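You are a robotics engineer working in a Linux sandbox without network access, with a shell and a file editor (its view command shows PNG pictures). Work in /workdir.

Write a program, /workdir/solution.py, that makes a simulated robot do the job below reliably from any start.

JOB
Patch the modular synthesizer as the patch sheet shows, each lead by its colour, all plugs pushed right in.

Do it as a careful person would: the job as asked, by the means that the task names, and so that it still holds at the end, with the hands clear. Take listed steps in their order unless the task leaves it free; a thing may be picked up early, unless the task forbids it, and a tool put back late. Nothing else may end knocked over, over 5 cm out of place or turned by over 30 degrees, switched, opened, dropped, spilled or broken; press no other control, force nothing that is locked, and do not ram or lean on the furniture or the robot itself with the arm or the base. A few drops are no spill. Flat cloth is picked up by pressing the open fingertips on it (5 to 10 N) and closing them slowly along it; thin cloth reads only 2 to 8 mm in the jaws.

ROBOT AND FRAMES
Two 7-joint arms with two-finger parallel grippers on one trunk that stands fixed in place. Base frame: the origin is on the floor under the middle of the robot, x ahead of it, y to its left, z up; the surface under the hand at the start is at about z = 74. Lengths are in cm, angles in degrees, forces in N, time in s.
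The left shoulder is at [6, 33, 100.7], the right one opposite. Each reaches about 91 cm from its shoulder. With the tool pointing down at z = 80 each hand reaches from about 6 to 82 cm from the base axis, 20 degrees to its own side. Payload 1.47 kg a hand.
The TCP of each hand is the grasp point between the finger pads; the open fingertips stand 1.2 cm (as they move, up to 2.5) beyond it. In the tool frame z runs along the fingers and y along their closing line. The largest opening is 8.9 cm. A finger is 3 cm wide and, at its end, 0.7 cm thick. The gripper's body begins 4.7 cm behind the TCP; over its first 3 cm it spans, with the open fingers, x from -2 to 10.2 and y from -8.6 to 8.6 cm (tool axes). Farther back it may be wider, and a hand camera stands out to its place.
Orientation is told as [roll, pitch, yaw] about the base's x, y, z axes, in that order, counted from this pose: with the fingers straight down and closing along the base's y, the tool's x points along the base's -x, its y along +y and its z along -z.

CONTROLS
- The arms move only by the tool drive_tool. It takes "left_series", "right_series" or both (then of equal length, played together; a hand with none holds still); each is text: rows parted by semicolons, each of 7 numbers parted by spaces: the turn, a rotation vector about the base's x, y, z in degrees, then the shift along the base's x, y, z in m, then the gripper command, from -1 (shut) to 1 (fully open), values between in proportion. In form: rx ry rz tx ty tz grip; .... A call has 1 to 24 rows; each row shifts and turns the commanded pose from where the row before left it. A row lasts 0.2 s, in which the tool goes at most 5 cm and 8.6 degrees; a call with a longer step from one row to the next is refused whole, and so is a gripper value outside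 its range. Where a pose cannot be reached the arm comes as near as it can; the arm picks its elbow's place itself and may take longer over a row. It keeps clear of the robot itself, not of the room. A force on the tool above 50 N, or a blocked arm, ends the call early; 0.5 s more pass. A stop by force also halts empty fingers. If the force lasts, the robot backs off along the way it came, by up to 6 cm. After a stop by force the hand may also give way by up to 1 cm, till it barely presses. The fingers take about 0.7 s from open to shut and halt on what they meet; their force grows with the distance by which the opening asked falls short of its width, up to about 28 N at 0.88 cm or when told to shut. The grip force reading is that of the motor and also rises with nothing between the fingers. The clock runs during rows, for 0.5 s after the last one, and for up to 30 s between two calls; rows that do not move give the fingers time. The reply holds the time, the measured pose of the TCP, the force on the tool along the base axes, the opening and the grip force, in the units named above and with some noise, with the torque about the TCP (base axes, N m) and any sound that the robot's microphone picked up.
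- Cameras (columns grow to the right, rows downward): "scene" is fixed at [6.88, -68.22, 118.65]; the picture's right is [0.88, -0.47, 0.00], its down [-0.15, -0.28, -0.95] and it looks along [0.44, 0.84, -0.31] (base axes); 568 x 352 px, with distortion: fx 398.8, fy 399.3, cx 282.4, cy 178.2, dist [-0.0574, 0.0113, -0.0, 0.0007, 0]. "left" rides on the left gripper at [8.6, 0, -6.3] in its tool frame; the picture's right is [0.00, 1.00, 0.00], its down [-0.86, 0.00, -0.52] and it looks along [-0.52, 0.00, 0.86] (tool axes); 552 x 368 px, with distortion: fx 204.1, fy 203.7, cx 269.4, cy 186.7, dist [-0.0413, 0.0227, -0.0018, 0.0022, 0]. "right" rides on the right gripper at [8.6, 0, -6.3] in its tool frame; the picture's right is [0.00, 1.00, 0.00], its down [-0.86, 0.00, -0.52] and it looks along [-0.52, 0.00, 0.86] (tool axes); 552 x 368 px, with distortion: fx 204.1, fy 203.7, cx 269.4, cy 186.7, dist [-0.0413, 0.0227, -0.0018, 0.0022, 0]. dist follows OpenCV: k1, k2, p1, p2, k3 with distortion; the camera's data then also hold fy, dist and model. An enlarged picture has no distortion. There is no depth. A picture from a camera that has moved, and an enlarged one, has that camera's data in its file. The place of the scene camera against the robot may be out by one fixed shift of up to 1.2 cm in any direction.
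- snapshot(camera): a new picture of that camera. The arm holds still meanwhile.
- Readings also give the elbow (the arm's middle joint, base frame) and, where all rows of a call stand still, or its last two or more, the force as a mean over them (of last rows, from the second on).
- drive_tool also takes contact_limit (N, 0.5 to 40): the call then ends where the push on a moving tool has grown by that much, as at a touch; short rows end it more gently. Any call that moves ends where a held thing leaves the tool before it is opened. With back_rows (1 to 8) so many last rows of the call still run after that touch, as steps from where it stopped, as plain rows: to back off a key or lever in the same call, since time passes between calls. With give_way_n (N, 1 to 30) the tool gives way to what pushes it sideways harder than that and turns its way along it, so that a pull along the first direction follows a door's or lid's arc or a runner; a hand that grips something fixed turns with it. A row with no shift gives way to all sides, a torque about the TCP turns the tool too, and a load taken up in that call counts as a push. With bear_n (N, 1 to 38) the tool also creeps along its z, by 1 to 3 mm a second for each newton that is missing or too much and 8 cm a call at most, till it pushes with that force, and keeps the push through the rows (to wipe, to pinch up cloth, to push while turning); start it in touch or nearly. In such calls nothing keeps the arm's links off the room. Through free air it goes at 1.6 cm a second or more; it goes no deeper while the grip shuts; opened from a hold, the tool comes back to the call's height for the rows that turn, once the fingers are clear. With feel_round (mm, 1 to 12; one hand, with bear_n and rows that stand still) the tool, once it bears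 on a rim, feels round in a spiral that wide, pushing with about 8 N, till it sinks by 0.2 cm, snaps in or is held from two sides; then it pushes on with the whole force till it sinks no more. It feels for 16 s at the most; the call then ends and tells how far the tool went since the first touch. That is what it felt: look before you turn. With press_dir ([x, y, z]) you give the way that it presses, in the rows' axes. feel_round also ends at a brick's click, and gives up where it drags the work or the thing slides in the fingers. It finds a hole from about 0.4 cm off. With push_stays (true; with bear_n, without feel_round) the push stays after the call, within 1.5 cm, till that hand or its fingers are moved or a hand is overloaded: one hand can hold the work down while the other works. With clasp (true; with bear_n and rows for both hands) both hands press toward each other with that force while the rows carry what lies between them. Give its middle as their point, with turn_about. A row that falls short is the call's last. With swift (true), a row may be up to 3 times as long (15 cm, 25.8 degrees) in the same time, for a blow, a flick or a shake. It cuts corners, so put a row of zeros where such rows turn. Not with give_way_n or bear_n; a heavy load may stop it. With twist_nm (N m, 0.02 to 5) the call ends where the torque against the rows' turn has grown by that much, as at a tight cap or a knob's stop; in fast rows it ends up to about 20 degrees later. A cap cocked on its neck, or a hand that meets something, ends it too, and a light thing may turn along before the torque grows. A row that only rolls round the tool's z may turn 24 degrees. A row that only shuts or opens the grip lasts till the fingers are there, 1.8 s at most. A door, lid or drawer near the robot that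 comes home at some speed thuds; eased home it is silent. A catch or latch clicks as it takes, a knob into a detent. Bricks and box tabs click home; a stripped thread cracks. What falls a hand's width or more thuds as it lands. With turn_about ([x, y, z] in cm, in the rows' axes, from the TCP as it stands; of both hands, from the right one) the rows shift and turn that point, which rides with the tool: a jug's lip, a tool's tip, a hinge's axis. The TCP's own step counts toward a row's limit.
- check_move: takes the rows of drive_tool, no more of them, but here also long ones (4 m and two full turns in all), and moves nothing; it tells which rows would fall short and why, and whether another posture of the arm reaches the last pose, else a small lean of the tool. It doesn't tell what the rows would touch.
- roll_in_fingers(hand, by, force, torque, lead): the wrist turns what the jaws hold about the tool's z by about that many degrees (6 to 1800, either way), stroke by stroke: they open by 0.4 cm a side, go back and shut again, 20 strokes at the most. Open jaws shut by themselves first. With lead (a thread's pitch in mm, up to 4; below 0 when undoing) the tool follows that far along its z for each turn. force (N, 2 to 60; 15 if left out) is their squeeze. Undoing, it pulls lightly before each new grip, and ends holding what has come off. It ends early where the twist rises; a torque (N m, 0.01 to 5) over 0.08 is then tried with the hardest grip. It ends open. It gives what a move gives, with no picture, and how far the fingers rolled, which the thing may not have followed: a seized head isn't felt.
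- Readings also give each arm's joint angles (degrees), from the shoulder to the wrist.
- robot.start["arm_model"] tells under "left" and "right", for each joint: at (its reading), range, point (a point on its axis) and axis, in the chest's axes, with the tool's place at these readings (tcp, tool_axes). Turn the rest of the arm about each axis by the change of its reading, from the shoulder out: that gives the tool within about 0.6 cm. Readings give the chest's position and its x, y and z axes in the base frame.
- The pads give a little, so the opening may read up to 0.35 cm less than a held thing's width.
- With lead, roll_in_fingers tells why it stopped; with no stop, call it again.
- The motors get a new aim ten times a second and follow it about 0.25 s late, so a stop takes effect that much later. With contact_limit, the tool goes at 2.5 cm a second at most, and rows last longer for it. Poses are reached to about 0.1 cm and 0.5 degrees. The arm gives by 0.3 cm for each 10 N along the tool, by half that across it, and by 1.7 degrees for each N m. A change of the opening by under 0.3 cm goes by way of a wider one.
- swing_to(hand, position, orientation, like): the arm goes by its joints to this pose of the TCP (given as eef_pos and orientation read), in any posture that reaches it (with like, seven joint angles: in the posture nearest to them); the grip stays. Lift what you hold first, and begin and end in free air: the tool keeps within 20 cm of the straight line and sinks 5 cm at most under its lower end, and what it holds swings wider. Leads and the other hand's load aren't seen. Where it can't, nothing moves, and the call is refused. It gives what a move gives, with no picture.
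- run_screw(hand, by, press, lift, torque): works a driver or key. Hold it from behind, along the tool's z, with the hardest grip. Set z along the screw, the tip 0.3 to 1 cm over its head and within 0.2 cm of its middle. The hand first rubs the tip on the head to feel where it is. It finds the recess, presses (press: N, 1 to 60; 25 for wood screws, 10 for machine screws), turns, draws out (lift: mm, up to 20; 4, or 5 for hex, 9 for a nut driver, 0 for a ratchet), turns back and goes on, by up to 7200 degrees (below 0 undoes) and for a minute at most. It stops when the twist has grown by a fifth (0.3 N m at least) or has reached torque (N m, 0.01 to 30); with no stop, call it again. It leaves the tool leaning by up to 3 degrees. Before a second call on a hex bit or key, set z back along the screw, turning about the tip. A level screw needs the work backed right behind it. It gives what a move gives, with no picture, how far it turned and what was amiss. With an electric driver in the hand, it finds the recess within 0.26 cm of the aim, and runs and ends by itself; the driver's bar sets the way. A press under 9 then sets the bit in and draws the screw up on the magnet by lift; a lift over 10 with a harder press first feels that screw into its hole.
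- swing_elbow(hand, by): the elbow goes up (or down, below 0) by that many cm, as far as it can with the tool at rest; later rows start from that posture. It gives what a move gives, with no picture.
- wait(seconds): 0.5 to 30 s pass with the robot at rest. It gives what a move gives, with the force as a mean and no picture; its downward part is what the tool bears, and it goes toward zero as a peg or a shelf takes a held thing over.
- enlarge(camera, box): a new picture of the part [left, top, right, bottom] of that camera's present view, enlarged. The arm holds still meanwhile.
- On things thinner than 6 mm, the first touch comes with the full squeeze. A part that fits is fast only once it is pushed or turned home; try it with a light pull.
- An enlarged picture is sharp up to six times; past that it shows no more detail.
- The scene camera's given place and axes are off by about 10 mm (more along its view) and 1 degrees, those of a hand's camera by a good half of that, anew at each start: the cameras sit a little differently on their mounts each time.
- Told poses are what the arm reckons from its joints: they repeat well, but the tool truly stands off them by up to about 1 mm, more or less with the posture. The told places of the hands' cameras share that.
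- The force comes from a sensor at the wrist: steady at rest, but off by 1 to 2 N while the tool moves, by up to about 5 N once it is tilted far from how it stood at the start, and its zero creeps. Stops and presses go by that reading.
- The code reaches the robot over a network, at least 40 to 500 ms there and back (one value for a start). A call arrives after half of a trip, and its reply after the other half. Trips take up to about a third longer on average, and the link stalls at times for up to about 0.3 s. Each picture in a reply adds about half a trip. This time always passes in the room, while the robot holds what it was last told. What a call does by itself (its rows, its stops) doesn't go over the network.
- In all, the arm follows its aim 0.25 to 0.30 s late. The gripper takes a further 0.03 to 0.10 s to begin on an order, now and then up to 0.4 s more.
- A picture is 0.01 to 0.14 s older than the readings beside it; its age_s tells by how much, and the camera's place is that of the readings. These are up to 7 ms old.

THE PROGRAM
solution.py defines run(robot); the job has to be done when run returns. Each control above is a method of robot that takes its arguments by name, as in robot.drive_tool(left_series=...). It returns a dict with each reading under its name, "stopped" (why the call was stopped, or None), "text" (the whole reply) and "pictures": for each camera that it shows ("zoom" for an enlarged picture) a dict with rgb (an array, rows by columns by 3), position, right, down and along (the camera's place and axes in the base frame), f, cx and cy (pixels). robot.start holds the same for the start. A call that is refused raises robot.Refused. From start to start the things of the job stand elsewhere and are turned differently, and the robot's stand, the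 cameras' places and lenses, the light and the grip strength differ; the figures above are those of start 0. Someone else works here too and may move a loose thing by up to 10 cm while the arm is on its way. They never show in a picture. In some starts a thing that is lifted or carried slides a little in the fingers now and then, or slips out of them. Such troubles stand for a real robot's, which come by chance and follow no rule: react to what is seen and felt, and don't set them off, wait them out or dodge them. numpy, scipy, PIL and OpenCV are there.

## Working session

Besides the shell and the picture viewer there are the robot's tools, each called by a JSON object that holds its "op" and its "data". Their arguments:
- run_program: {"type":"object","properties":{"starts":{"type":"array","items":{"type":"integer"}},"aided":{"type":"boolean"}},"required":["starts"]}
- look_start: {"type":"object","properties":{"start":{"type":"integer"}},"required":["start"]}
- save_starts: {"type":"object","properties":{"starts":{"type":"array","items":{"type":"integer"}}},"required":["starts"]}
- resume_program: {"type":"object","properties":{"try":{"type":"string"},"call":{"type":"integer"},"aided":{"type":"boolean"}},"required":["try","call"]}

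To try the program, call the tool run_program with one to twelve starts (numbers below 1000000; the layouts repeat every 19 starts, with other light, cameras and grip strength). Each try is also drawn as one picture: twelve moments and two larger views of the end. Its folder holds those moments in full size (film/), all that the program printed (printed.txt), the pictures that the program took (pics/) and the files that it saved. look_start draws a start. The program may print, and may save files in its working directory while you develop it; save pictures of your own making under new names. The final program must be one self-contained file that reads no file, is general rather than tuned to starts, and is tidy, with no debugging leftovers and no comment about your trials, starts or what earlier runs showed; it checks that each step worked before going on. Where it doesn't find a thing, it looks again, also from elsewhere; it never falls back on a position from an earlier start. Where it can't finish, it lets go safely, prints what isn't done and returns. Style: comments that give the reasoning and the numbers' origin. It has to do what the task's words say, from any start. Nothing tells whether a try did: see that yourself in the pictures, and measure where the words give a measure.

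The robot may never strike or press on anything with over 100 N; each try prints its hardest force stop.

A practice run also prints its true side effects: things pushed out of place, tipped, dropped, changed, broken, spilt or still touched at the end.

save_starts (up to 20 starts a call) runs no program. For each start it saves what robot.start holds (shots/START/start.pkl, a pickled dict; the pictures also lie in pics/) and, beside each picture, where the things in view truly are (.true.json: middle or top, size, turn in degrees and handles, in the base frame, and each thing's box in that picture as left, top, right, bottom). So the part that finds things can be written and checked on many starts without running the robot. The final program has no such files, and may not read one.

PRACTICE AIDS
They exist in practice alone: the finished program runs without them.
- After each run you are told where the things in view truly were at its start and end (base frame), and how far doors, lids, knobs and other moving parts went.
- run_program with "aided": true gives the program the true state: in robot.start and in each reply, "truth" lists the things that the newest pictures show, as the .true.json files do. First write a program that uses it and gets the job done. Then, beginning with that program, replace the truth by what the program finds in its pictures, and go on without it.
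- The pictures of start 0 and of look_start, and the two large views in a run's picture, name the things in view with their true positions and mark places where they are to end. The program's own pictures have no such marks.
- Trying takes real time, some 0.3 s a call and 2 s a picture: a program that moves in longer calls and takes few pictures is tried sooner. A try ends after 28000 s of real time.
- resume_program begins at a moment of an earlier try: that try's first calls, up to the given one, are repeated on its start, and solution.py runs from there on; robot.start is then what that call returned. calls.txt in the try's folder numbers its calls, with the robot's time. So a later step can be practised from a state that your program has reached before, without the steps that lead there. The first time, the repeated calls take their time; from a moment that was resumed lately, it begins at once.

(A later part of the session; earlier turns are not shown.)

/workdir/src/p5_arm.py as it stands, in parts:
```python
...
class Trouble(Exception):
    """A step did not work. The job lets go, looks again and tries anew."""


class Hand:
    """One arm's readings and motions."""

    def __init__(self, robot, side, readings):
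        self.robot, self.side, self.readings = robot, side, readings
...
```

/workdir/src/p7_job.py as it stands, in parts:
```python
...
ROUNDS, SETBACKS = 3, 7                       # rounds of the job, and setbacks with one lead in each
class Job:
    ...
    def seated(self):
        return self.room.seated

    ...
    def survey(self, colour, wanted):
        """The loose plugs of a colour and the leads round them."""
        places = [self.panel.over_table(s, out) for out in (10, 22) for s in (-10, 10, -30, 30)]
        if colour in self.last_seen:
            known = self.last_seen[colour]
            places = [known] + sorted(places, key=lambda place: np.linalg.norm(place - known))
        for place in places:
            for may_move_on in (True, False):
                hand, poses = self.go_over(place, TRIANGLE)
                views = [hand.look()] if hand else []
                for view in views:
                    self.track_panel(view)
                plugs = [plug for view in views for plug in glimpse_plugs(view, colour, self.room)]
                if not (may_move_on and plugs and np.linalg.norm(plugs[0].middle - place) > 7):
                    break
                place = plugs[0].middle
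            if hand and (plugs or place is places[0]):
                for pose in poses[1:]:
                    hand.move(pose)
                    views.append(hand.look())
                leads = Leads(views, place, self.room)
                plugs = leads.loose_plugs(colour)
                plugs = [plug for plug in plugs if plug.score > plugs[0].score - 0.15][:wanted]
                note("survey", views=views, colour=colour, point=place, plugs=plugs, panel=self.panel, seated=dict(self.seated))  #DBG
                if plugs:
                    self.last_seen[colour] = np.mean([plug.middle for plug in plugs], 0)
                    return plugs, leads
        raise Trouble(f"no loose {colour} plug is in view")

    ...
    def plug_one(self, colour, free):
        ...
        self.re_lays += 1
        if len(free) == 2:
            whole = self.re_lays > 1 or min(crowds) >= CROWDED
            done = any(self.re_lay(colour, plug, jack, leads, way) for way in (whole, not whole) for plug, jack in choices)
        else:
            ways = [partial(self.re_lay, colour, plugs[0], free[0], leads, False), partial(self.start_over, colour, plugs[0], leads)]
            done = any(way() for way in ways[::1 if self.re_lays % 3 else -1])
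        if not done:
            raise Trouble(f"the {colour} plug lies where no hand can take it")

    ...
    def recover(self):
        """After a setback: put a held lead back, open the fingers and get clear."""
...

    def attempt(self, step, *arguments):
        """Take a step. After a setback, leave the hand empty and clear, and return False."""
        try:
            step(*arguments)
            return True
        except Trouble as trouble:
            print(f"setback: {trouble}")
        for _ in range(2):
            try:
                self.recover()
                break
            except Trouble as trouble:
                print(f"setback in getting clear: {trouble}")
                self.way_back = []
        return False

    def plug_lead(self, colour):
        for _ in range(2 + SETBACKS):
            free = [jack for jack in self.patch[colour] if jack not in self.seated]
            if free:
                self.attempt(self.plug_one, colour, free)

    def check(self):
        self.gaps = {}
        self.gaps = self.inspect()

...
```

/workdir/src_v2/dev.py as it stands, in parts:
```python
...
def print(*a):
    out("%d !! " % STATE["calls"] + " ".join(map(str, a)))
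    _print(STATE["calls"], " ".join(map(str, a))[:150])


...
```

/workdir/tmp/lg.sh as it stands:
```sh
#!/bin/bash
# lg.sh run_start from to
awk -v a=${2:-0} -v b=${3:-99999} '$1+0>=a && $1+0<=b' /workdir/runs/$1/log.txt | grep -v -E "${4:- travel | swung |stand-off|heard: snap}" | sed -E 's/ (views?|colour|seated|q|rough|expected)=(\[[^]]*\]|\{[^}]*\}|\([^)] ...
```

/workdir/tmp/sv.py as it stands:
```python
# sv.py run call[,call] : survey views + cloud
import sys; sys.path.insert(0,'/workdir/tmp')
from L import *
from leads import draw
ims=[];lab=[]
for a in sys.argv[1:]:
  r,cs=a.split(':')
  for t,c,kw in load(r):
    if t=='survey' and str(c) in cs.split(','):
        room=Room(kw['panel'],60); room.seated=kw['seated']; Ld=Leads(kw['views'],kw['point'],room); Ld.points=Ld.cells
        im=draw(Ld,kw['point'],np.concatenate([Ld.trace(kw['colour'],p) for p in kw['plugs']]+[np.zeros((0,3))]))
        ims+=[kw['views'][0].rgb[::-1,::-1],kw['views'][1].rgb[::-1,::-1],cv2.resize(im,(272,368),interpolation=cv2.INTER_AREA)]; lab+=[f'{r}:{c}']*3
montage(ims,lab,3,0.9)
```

{"op": "resume_program", "data": {"try": "019_start1", "call": 204, "aided": true}}

```text
start 1: the program ran to its end; ended at 489 s after 96 calls; force stops 0; side effects: none; picture: runs/024_start1/film.png
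truly, at the start (base frame, cm): yellow synth lead middle [40.0, 33.5, 74.4]; yellow mini plug middle [46.2, 39.5, 74.5], turned -62.0 degrees; yellow mini plug middle [49.4, 36.2, 74.5], turned -61.0 degrees; red synth lead middle [37.9, 30.6, 74.3]; red mini plug middle [46.5, 26.0, 74.6], turned -128.0 degrees; red mini plug middle [43.5, 24.1, 74.5], turned -126.0 degrees; blue synth lead middle [33.2, -9.3, 74.3]; blue mini plug middle [41.8, -8.1, 74.5], turned -97.0 degrees; blue mini plug middle [42.4, -12.6, 74.5], turned -97.0 degrees; green synth lead middle [27.1, -17.4, 74.3]; green mini plug middle [36.9, -16.9, 74.5], turned -100.0 degrees; green mini plug middle [35.0, -21.1, 74.5], turned -100.0 degrees; amplifier gain knob middle [53.4, -10.7, 85.9], turned to -40.0 degrees (shut -140.0, open 140.0); amplifier offset knob middle [53.8, -14.9, 85.9], turned to 25.0 degrees (shut -140.0, open 140.0); envelope decay knob middle [53.0, -5.4, 85.9], turned to 70.0 degrees (shut -140.0, open 140.0); filter resonance knob middle [52.6, 0.0, 85.9], turned to 25.0 degrees (shut -140.0, open 140.0)
truly, at the end (base frame, cm): yellow synth lead middle [42.9, 6.8, 79.9]; yellow mini plug middle [49.5, 1.9, 80.6], turned -73.0 degrees; yellow mini plug middle [48.5, 13.8, 80.6], turned -82.0 degrees; red synth lead middle [45.8, 6.3, 76.8]; red mini plug middle [46.4, 15.7, 74.5], turned -170.0 degrees; red mini plug middle [49.1, 7.9, 80.6], turned 127.0 degrees; blue synth lead middle [33.2, -9.3, 74.3]; blue mini plug middle [41.8, -8.1, 74.5], turned -97.0 degrees; blue mini plug middle [42.4, -12.6, 74.5], turned -97.0 degrees; green synth lead middle [27.1, -17.4, 74.3]; green mini plug middle [36.9, -16.9, 74.5], turned -100.0 degrees; green mini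 plug middle [35.0, -21.1, 74.5], turned -100.0 degrees; amplifier offset knob middle [53.8, -14.9, 85.9], turned to 25.0 degrees (shut -140.0, open 140.0); amplifier gain knob middle [53.4, -10.7, 85.9], turned to -40.0 degrees (shut -140.0, open 140.0); envelope decay knob middle [53.0, -5.4, 85.9], turned to 70.0 degrees (shut -140.0, open 140.0); filter resonance knob middle [52.6, 0.0, 85.9], turned to 25.0 degrees (shut -140.0, open 140.0)
truly, parts that move: amplifier gain knob turns from -140 (shut) to 140 (open) degrees: -40 at the start, -40 to -40 on the way, -40 at the end; amplifier offset knob turns from -140 (shut) to 140 (open) degrees: 25 at the start, 25 to 25 on the way, 25 at the end; envelope decay knob turns from -140 (shut) to 140 (open) degrees: 70 at the start, 70 to 70 on the way, 70 at the end; filter resonance knob turns from -140 (shut) to 140 (open) degrees: 25 at the start, 25 to 25 on the way, 25 at the end; filter frequency knob turns from -140 (shut) to 140 (open) degrees: -40 at the start, -40 to -40 on the way, -40 at the end; oscillator tune knob turns from -140 (shut) to 140 (open) degrees: 25 at the start, 25 to 25 on the way, 25 at the end; lfo rate knob turns from -140 (shut) to 140 (open) degrees: -40 at the start, -40 to -40 on the way, -40 at the end
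6 setback: the red plug lies where no hand can take it
14 setback: the red plug lies where no hand can take it
22 setback: the red plug lies where no hand can take it
30 setback: the red plug lies where no hand can take it
38 setback: the red plug lies where no hand can take it
48 setback: the red plug lies where no hand can take it
56 setback: the red plug lies where no hand can take it
64 setback: the red plug lies where no hand can take it
72 setback: the red plug lies where no hand can take it
96 {1: np.float64(0.05999999999999983), 3: np.float64(0.09999999999999981), 5: np.float64(0.05999999999999983)}
```

```bash
cd /workdir; python3 - <<'E'
s=open('src/p7_job.py').read()
def rep(a,b,new):
    global s
    i=s.index(a); j=s.index(b,i) if b else len(s)
    s=s[:i]+new+s[j:]
rep('    def attempt(','    def check(','''    def attempt(self, step, *arguments):
        """Take a step. After a setback, leave the hand empty and clear, and return what it was."""
        try:
            return step(*arguments)
        except Trouble as trouble:
            print(f"Setback: {trouble}.")
            setback = trouble
        for _ in range(2):
            try:
                self.recover()
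                break
            except Trouble as trouble:
                print(f"Setback in getting clear: {trouble}.")
                self.way_back = []
        return setback

    def plug_lead(self, colour):
        for _ in range(2 + SETBACKS):
            free = [jack for jack in self.patch[colour] if jack not in self.seated]
            if not free or isinstance(self.attempt(self.plug_one, colour, free), DeadEnd):
                return

''')
s=s.replace('raise Trouble(f"the {colour} plug lies where no hand','raise DeadEnd(f"the {colour} plug lies where no hand').replace('raise Trouble(f"no loose {colour}','raise DeadEnd(f"no loose {colour}')
open('src/p7_job.py','w').write(s)
s=open('src/p5_arm.py').read()
s=s.replace('''tries anew."""

''','''tries anew."""


class DeadEnd(Trouble):
    """Trying anew would change nothing; the lead is left till the next round."""

''')
open('src/p5_arm.py','w').write(s)
E
cat > tmp/b5.py <<'E'
def body(J):
    J.seated[3]='red'; J.last_seen['red']=np.array([46,15,74.5])
    J.plug_lead('red')
    print(J.seated)
E
python3 tmp/mkres.py 14.1 107 tmp/b5.py
```

```text
{1: 'yellow', 5: 'yellow'} {'red': array([41.25, 18.68, 74.53])} left
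```

{"op": "resume_program", "data": {"try": "019_start1", "call": 204, "aided": true}}

```text
start 1: the program ran to its end; ended at 1054 s after 299 calls; force stops 0; side effects: none; picture: runs/025_start1/film.png
truly, at the start (base frame, cm): yellow synth lead middle [40.0, 33.5, 74.4]; yellow mini plug middle [46.2, 39.5, 74.5], turned -62.0 degrees; yellow mini plug middle [49.4, 36.2, 74.5], turned -61.0 degrees; red synth lead middle [37.9, 30.6, 74.3]; red mini plug middle [46.5, 26.0, 74.6], turned -128.0 degrees; red mini plug middle [43.5, 24.1, 74.5], turned -126.0 degrees; blue synth lead middle [33.2, -9.3, 74.3]; blue mini plug middle [41.8, -8.1, 74.5], turned -97.0 degrees; blue mini plug middle [42.4, -12.6, 74.5], turned -97.0 degrees; green synth lead middle [27.1, -17.4, 74.3]; green mini plug middle [36.9, -16.9, 74.5], turned -100.0 degrees; green mini plug middle [35.0, -21.1, 74.5], turned -100.0 degrees; amplifier gain knob middle [53.4, -10.7, 85.9], turned to -40.0 degrees (shut -140.0, open 140.0); amplifier offset knob middle [53.8, -14.9, 85.9], turned to 25.0 degrees (shut -140.0, open 140.0); envelope decay knob middle [53.0, -5.4, 85.9], turned to 70.0 degrees (shut -140.0, open 140.0); filter resonance knob middle [52.6, 0.0, 85.9], turned to 25.0 degrees (shut -140.0, open 140.0)
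truly, at the end (base frame, cm): yellow synth lead middle [42.7, 6.8, 80.1]; yellow mini plug middle [49.5, 1.9, 80.6], turned -73.0 degrees; yellow mini plug middle [48.6, 13.8, 80.6], turned -82.0 degrees; red synth lead middle [38.8, 9.5, 74.9]; red mini plug middle [38.8, 18.2, 74.5], turned -154.0 degrees; red mini plug middle [37.7, 14.9, 74.7], turned -51.0 degrees; blue synth lead middle [33.2, -9.3, 74.3]; blue mini plug middle [41.8, -8.1, 74.5], turned -97.0 degrees; blue mini plug middle [42.4, -12.6, 74.5], turned -97.0 degrees; green synth lead middle [27.1, -17.4, 74.3]; green mini plug middle [36.9, -16.9, 74.5], turned -100.0 degrees; green mini plug middle [35.0, -21.1, 74.5], turned -100.0 degrees; lfo rate knob middle [51.4, 15.6, 85.9], turned to -40.0 degrees (shut -140.0, open 140.0); oscillator tune knob middle [51.8, 9.6, 85.9], turned to 25.0 degrees (shut -140.0, open 140.0); filter frequency knob middle [52.3, 4.2, 85.9], turned to -40.0 degrees (shut -140.0, open 140.0); filter resonance knob middle [52.6, 0.0, 85.9], turned to 25.0 degrees (shut -140.0, open 140.0)
truly, parts that move: amplifier gain knob turns from -140 (shut) to 140 (open) degrees: -40 at the start, -40 to -40 on the way, -40 at the end; amplifier offset knob turns from -140 (shut) to 140 (open) degrees: 25 at the start, 25 to 25 on the way, 25 at the end; envelope decay knob turns from -140 (shut) to 140 (open) degrees: 70 at the start, 70 to 70 on the way, 70 at the end; filter resonance knob turns from -140 (shut) to 140 (open) degrees: 25 at the start, 25 to 25 on the way, 25 at the end; filter frequency knob turns from -140 (shut) to 140 (open) degrees: -40 at the start, -40 to -40 on the way, -40 at the end; oscillator tune knob turns from -140 (shut) to 140 (open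) degrees: 25 at the start, 25 to 25 on the way, 25 at the end; lfo rate knob turns from -140 (shut) to 140 (open) degrees: -40 at the start, -40 to -40 on the way, -40 at the end
299 {1: 'yellow', 5: 'yellow'}
```

```bash
cd /workdir; W=210 tmp/lg.sh 025_start1 0 999
```

```text
6 t321 survey point=[46. 15. 74.5] plugs=[(46.37 15.37 74.68 y101.6 d-4.4 s0.82)] TRUE [46.37 15.9 74.5 ] y-80 d0 [49.26 8.02 80.6 ] y-143 d23
6 t321 choice side=False jack=4 plug=(46.37 15.37 74.68 y101.6 d-4.4 s0.82) crowd=103 merit=-1.35
11 t334 start over side=left spot=(40.39 17.73 74.53 y34.3 d0.0 s1.00)
 13 ['heard: pop']
28 t406 survey point=[40.39 17.73 74.53] plugs=[(40.37 18.05 74.49 y29.3 d-1.2 s0.95) (41.82 22.40 74.60 y114.9 d-4.9 s0.93)] TRUE [41.72 22.98 74.5 ] y-67 d0 [40.43 18.1 74.5 ] y30 d0
28 t406 choice side=False jack=3 plug=(40.37 18.05 74.49 y29.3 d-1.2 s0.95) crowd=4 merit=8.80
28 t406 choice side=False jack=4 plug=(40.37 18.05 74.49 y29.3 d-1.2 s0.95) crowd=4 merit=8.50
28 t406 choice side=None jack=3 plug=(41.82 22.40 74.60 y114.9 d-4.9 s0.93) crowd=0 merit=-13.77
28 t406 choice side=None jack=4 plug=(41.82 22.40 74.60 y114.9 d-4.9 s0.93) crowd=0 merit=-17.07
28 t406 re-lay side=left whole=True piece=(40.37 18.05 74.53 y29.3 d0.0 s1.00) behind=3.00 tool=[-1. 0. 0.] crowd=0 slide=-0.00 spot=(37.17 20.49 74.53 y34.3 d0.0 s1.00)
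33 t418 grasp touched=True sunk=-0.05 flat=True opening=1.09 off=[-0.05 0.02 0.06]
50 t483 survey point=[37.17 20.49 74.53] plugs=[] TRUE [35.48 10.12 75.3 ] y155 d29 [34.59 11.94 94.4 ] y-167 d4
58 t494 survey point=[39.03 21.89 74.43] plugs=[] TRUE [40.2 18.53 75.1 ] y119 d22 [36.29 13.44 94.3 ] y-167 d2
 63 ['heard: thud']
66 t505 survey point=[40.81 17.29 74.43] plugs=[] TRUE [40.95 20.66 74.5 ] y137 d0 [33.77 43.4 74.7 ] y-151 d6
76 t523 survey point=[33.4 43.3 74.41] plugs=[(40.57 20.85 74.47 y-43.3 d0.9 s0.97) (33.33 43.23 74.64 y17.1 d6.2 s0.97)] TRUE [40.95 20.66 74.5 ] y137 d0 [33.77 43.4 74.7 ] y-151 d6
76 t523 choice side=None jack=3 plug=(40.57 20.85 74.47 y-43.3 d0.9 s0.97) crowd=0 merit=8.85
76 t523 choice side=None jack=4 plug=(40.57 20.85 74.47 y-43.3 d0.9 s0.97) crowd=0 merit=8.55
76 t523 choice side=left jack=3 plug=(33.33 43.23 74.64 y17.1 d6.2 s0.97) crowd=0 merit=-15.24
85 t536 fit plug=(33.34 43.21 74.76 y17.4 d7.5 s0.82) TRUE [40.95 20.66 74.5 ] y137 d0 [33.77 43.4 74.7 ] y-151 d6
89 t543 grasp touched=False sunk=0.05 flat=False opening=1.09 off=[-0.06 -0.01 -0.05]
94 t569 in hand plug=(46.31 4.51 86.38 y3.1 d21.8 s0.52) d=[ 0.1 -0.08 0.07] opening=1.09 TRUE [41.2 11.7 74.7] y-91 d7 [46.66 4.62 86.3 ] y-143 d22
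109 t584 press trace=..0.89:-0,-0,5 1.05:-1,1,9 1.31:-0,0,7 1.47:-1,0,9 1.47:-1,0,14 snapped=True rest=[ 1.12 -1.41 3.42]
116 t591 press trace=0.96:0,0,0 0.97:-1,1,8 0.97:-1,1,12 0.97:-2,1,17 snapped=True rest=[ 0.93 -1.35 4.75]
130 t614 survey point=[41.67 11.13 74.41] plugs=[(41.65 11.20 74.74 y127.9 d-6.1 s0.94)] TRUE [41.48 11.66 74.5 ] y-54 d0 [49.26 7.93 80.6 ] y-141 d24
130 t614 choice side=False jack=4 plug=(41.65 11.20 74.74 y127.9 d-6.1 s0.94) crowd=117 merit=-0.92
133 t624 start over side=left spot=(37.62 14.51 74.53 y34.3 d0.0 s1.00)
 135 ['heard: pop']
150 t694 survey point=[37.62 14.51 74.53] plugs=[(37.62 14.39 74.51 y32.9 d-2.2 s0.94) (39.18 17.96 74.73 y122.4 d-8.8 s0.92)] TRUE [39.1 18.47 74.5 ] y-61 d0 [38.07 14.61 74.5 ] y-147 d0
150 t694 choice side=left jack=3 plug=(37.62 14.39 74.51 y32.9 d-2.2 s0.94) crowd=2 merit=9.13
156 t700 fit plug=(37.68 14.38 74.58 y32.8 d0.9 s0.82) TRUE [39.1 18.47 74.5 ] y-61 d0 [38.07 14.61 74.5 ] y-147 d0
160 t707 grasp touched=True sunk=-0.05 flat=True opening=1.09 off=[ 0.02 -0.05 0.05]
165 t721 in hand plug=(46.30 4.67 86.36 y5.2 d23.3 s0.52) d=[-0.04 0.05 0.07] opening=1.09 TRUE [41.21 11.2 74.7 ] y-94 d10 [46.59 4.88 86.2 ] y-117 d23
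180 t736 press trace=..0.83:0,0,6 0.94:-1,1,9 1.29:-0,0,7 1.35:-1,1,11 1.38:-2,3,17 snapped=True rest=[ 0.99 -1.04 2.58]
187 t743 press trace=0.72:0,0,0 0.72:-2,0,6 0.72:-3,3,13 0.74:-3,3,19 snapped=True rest=[ 0.29 -0.97 2.67]
198 t761 survey point=[40.29 11.75 74.31] plugs=[(41.64 10.71 74.74 y131.7 d-4.9 s0.93)] TRUE [41.47 11.15 74.5 ] y-50 d0 [49.16 8.09 80.6 ] y-106 d23
198 t761 choice side=False jack=4 plug=(41.64 10.71 74.74 y131.7 d-4.9 s0.93) crowd=116 merit=-0.86
201 t772 start over side=left spot=(37.62 14.51 74.53 y34.3 d0.0 s1.00)
 203 ['heard: pop']
218 t840 survey point=[37.62 14.51 74.53] plugs=[(39.52 14.51 74.58 y20.3 d-0.9 s0.90) (39.41 17.60 74.66 y117.6 d-2.4 s0.87)] TRUE [39.3 18.07 74.5 ] y-60 d0 [39.49 14.44 74.8 ] y55 d-4
218 t840 choice side=False jack=3 plug=(39.52 14.51 74.58 y20.3 d-0.9 s0.90) crowd=17 merit=9.19
218 t840 choice side=False jack=4 plug=(39.52 14.51 74.58 y20.3 d-0.9 s0.90) crowd=17 merit=8.89
218 t840 choice side=False jack=3 plug=(39.41 17.60 74.66 y117.6 d-2.4 s0.87) crowd=12 merit=-9.44
218 t840 choice side=False jack=4 plug=(39.41 17.60 74.66 y117.6 d-2.4 s0.87) crowd=12 merit=-12.74
218 t840 re-lay side=left whole=True piece=(39.52 14.53 74.53 y20.7 d0.0 s1.00) behind=5.00 tool=[-1. 0. 0.] crowd=1 slide=3.19 spot=(34.63 14.28 74.53 y14.3 d0.0 s1.00)
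223 t853 grasp touched=True sunk=-0.03 flat=True opening=1.09 off=[0.02 0.02 0.03]
240 t917 survey point=[34.63 14.28 74.53] plugs=[(32.87 14.04 74.44 y22.7 d-0.4 s0.95) (36.61 16.11 74.59 y99.2 d-5.2 s0.93)] TRUE [36.68 16.7 74.5 ] y-83 d0 [32.92 14.12 74.5 ] y23 d0
240 t917 choice side=left jack=3 plug=(32.87 14.04 74.44 y22.7 d-0.4 s0.95) crowd=0 merit=9.17
246 t924 fit plug=(32.91 14.02 74.59 y23.3 d1.0 s0.82) TRUE [36.68 16.7 74.5 ] y-83 d0 [32.92 14.12 74.5 ] y23 d0
250 t932 grasp touched=True sunk=-0.05 flat=True opening=1.09 off=[-0.01 0.1 0.06]
255 t947 in hand plug=(46.30 4.64 86.32 y5.2 d23.4 s0.51) d=[ 0.02 -0.01 0.01] opening=1.09 TRUE [39.82 10.6 74.7 ] y-97 d11 [46.37 4.85 86.2 ] y-49 d24
270 t962 press trace=..0.86:-1,1,6 0.97:-2,1,9 1.21:-1,-0,7 1.39:-1,0,9 1.41:-2,3,16 snapped=True rest=[ 1.91 -1.49 2.13]
277 t968 press trace=0.76:0,0,0 0.77:-1,1,6 0.80:-4,3,13 0.81:-3,3,17 snapped=True rest=[-0.25 -1.43 2.97]
285 t982 survey point=[38.46 11.2 74.26] plugs=[(40.37 10.17 74.70 y135.0 d-6.0 s0.94)] TRUE [40.16 10.64 74.5 ] y-46 d0 [48.97 8.05 80.6 ] y-50 d23
285 t982 choice side=False jack=4 plug=(40.37 10.17 74.70 y135.0 d-6.0 s0.94) crowd=82 merit=-0.81
288 t992 start over side=left spot=(37.62 14.51 74.53 y34.3 d0.0 s1.00)
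 290 ['heard: pop']
299 !! {1: 'yellow', 5: 'yellow'}
total calls 299
```

```bash
cd /workdir; python3 tmp/sv.py 25:28,50,130
```

```text
(no output)
```

View /workdir/tmp/m.png

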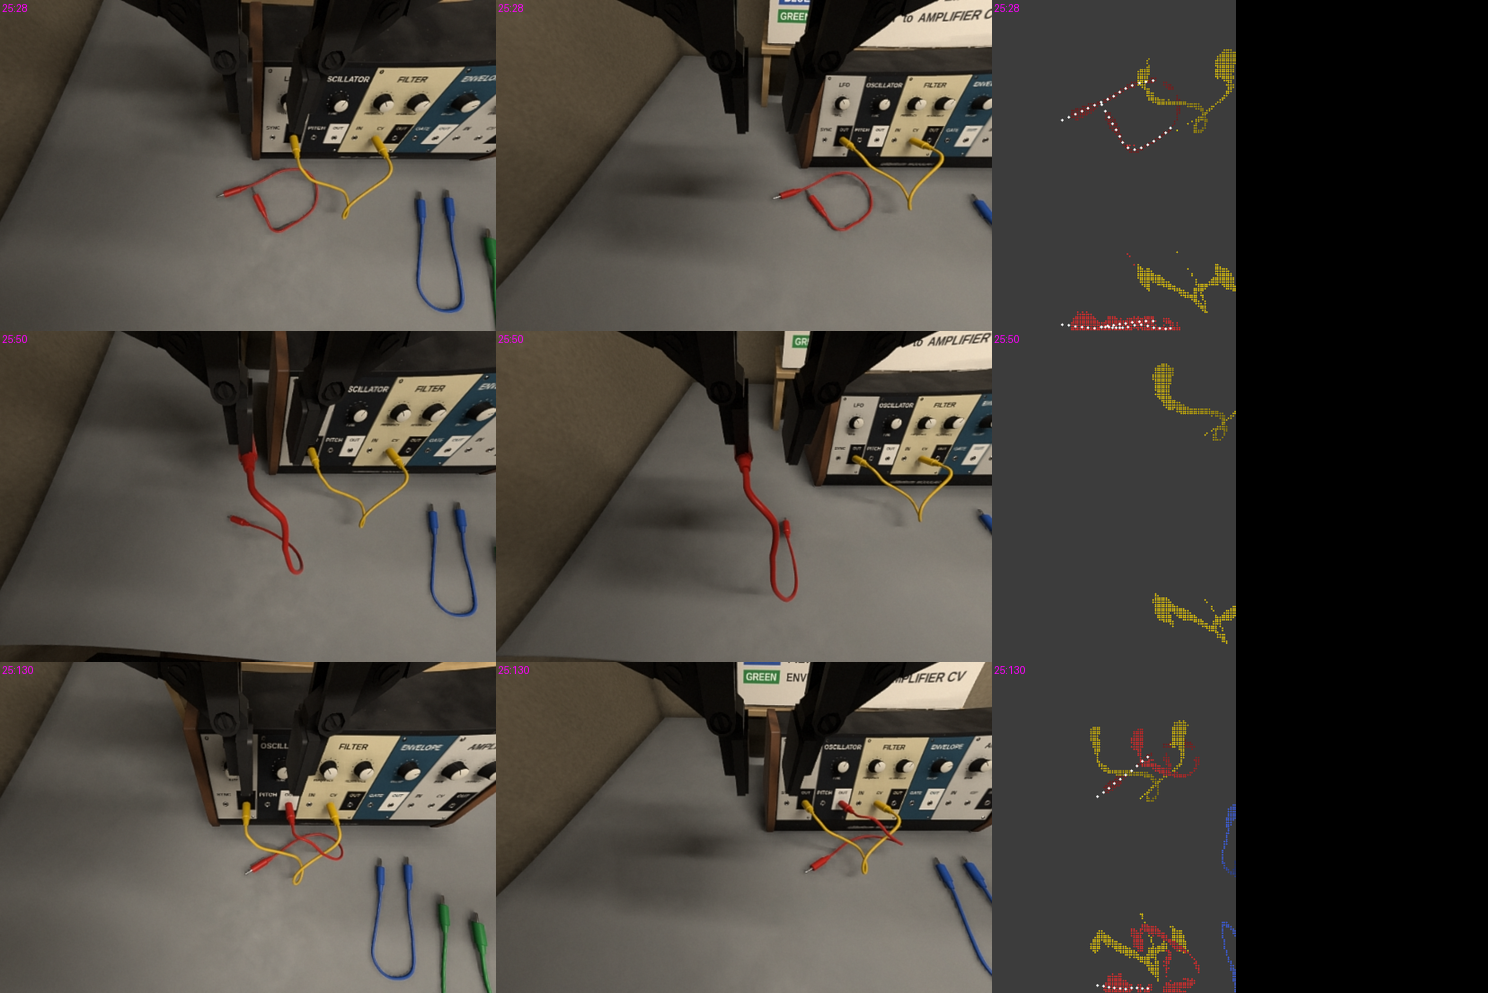

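```bash
cd /workdir; ls; wc -l src/*.py; cat build.py; cat src/dev.py
```

```text
build.py
exp
pics
runs
shots
solution.py
src
src_v1
src_v2
start0
tmp
   88 src/dev.py
  134 src/p1_geometry.py
  165 src/p2_boards.py
   68 src/p3_sheet.py
  234 src/p4_plugs.py
  317 src/p5_arm.py
  105 src/p6_holds.py
  613 src/p7_job.py
 1724 total
import sys,glob,re
mode=sys.argv[1]
txt=''.join(open(f).read() for f in sorted(glob.glob('src/p[0-9]*.py')))
if mode=='final':
    txt=''.join(l for l in txt.splitlines(True) if '#DBG' not in l)
    open('solution.py','w').write(txt)
else:
    open('tmp/sol.py','w').write(txt)
    if mode=='dev': open('solution.py','w').write(txt+open('src/dev.py').read()+(open(sys.argv[2]).read() if len(sys.argv)>2 else ''))


# ---- development only
import pickle, traceback
LOG, STATE = [], {"calls": 0, "truth": None, "clock": 0}
np.set_printoptions(precision=2, suppress=True, linewidth=200)


class Spy:
    def __init__(self, robot):
        self.robot, self.start, self.Refused = robot, robot.start, robot.Refused

    def __getattr__(self, name):
        def call(**kw):
            STATE["calls"] += 1
            reply = getattr(self.robot, name)(**kw)
            STATE["clock"] = reply.get("clock", STATE["clock"])
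            for k, p in (reply.get("pictures") or {}).items():
                p["file"] = "%03d_%s" % (STATE["calls"], k)
                p["truth"] = [t for t in reply.get("truth") or [] if "plug" in t["name"] or "knob" in t["name"]]
            heard = [l for l in reply.get("text", "").split("\n") if l.startswith("heard")]
            if heard:
                out("      %d %s" % (STATE["calls"], heard))
            return reply
        return call


TXT = []


def out(line):
    TXT.append(line)


def plain(v):
    if isinstance(v, View):
        return {"view": {k: x for k, x in v.picture.items() if k != "rgb"}, "eye": v.eye, "axes": v.axes}
    if isinstance(v, Plug):
        return {"plug": (v.middle, v.yaw, v.dip, v.score)}
    if isinstance(v, Board):
        return {"board": dict(v.__dict__)}
    if isinstance(v, list):
        return [plain(x) for x in v]
    return v


def brief(v):
    if isinstance(v, View):
        return v.picture.get("file", "?")
    if isinstance(v, Plug):
        return "(%.2f %.2f %.2f y%.1f d%.1f s%.2f)" % (*v.middle, v.yaw, v.dip, v.score)
    if isinstance(v, Board):
        return "B"
    if isinstance(v, list):
        return "[" + " ".join(brief(x) for x in v) + "]"
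    if isinstance(v, float):
        return "%.2f" % v
    return str(v).replace("\n", "")


def note(tag, **kw):
    LOG.append((tag, STATE["calls"], {k: plain(v) for k, v in kw.items()}))
    line = "%d t%.0f %s " % (STATE["calls"], STATE["clock"], tag) + " ".join("%s=%s" % (k, brief(v)) for k, v in kw.items() if k not in ("pose", "panel", "poses", "leads", "line", "others"))
    view = kw.get("view") or (kw.get("views") or [None])[-1]
    if view is not None and "colour" in kw and view.picture.get("truth"):
        line += " TRUE " + " ".join("%s y%.0f d%.0f" % (np.array(t["centre"]) - 0.2 * direction(t.get("yaw", 0) + 90), wrapped(t.get("yaw", 0) + 90), 90 - t.get("tilt", 90)) for t in view.picture["truth"] if t["name"].startswith(kw["colour"]))
    out(line)


_print, _run = print, run


def print(*a):
    out("%d !! " % STATE["calls"] + " ".join(map(str, a)))
    _print(STATE["calls"], " ".join(map(str, a))[:150])


def run(robot):
    try:
        pickle.dump(dict(robot.start), open("start.pkl", "wb"))
        _run(Spy(robot))
    except Exception:
        out(traceback.format_exc())
        _print(traceback.format_exc()[-700:])
    finally:
        out("total calls %d" % STATE["calls"])
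        pickle.dump(LOG, open("log.pkl", "wb"))
        open("log.txt", "w").write("\n".join(TXT) + "\n")
```

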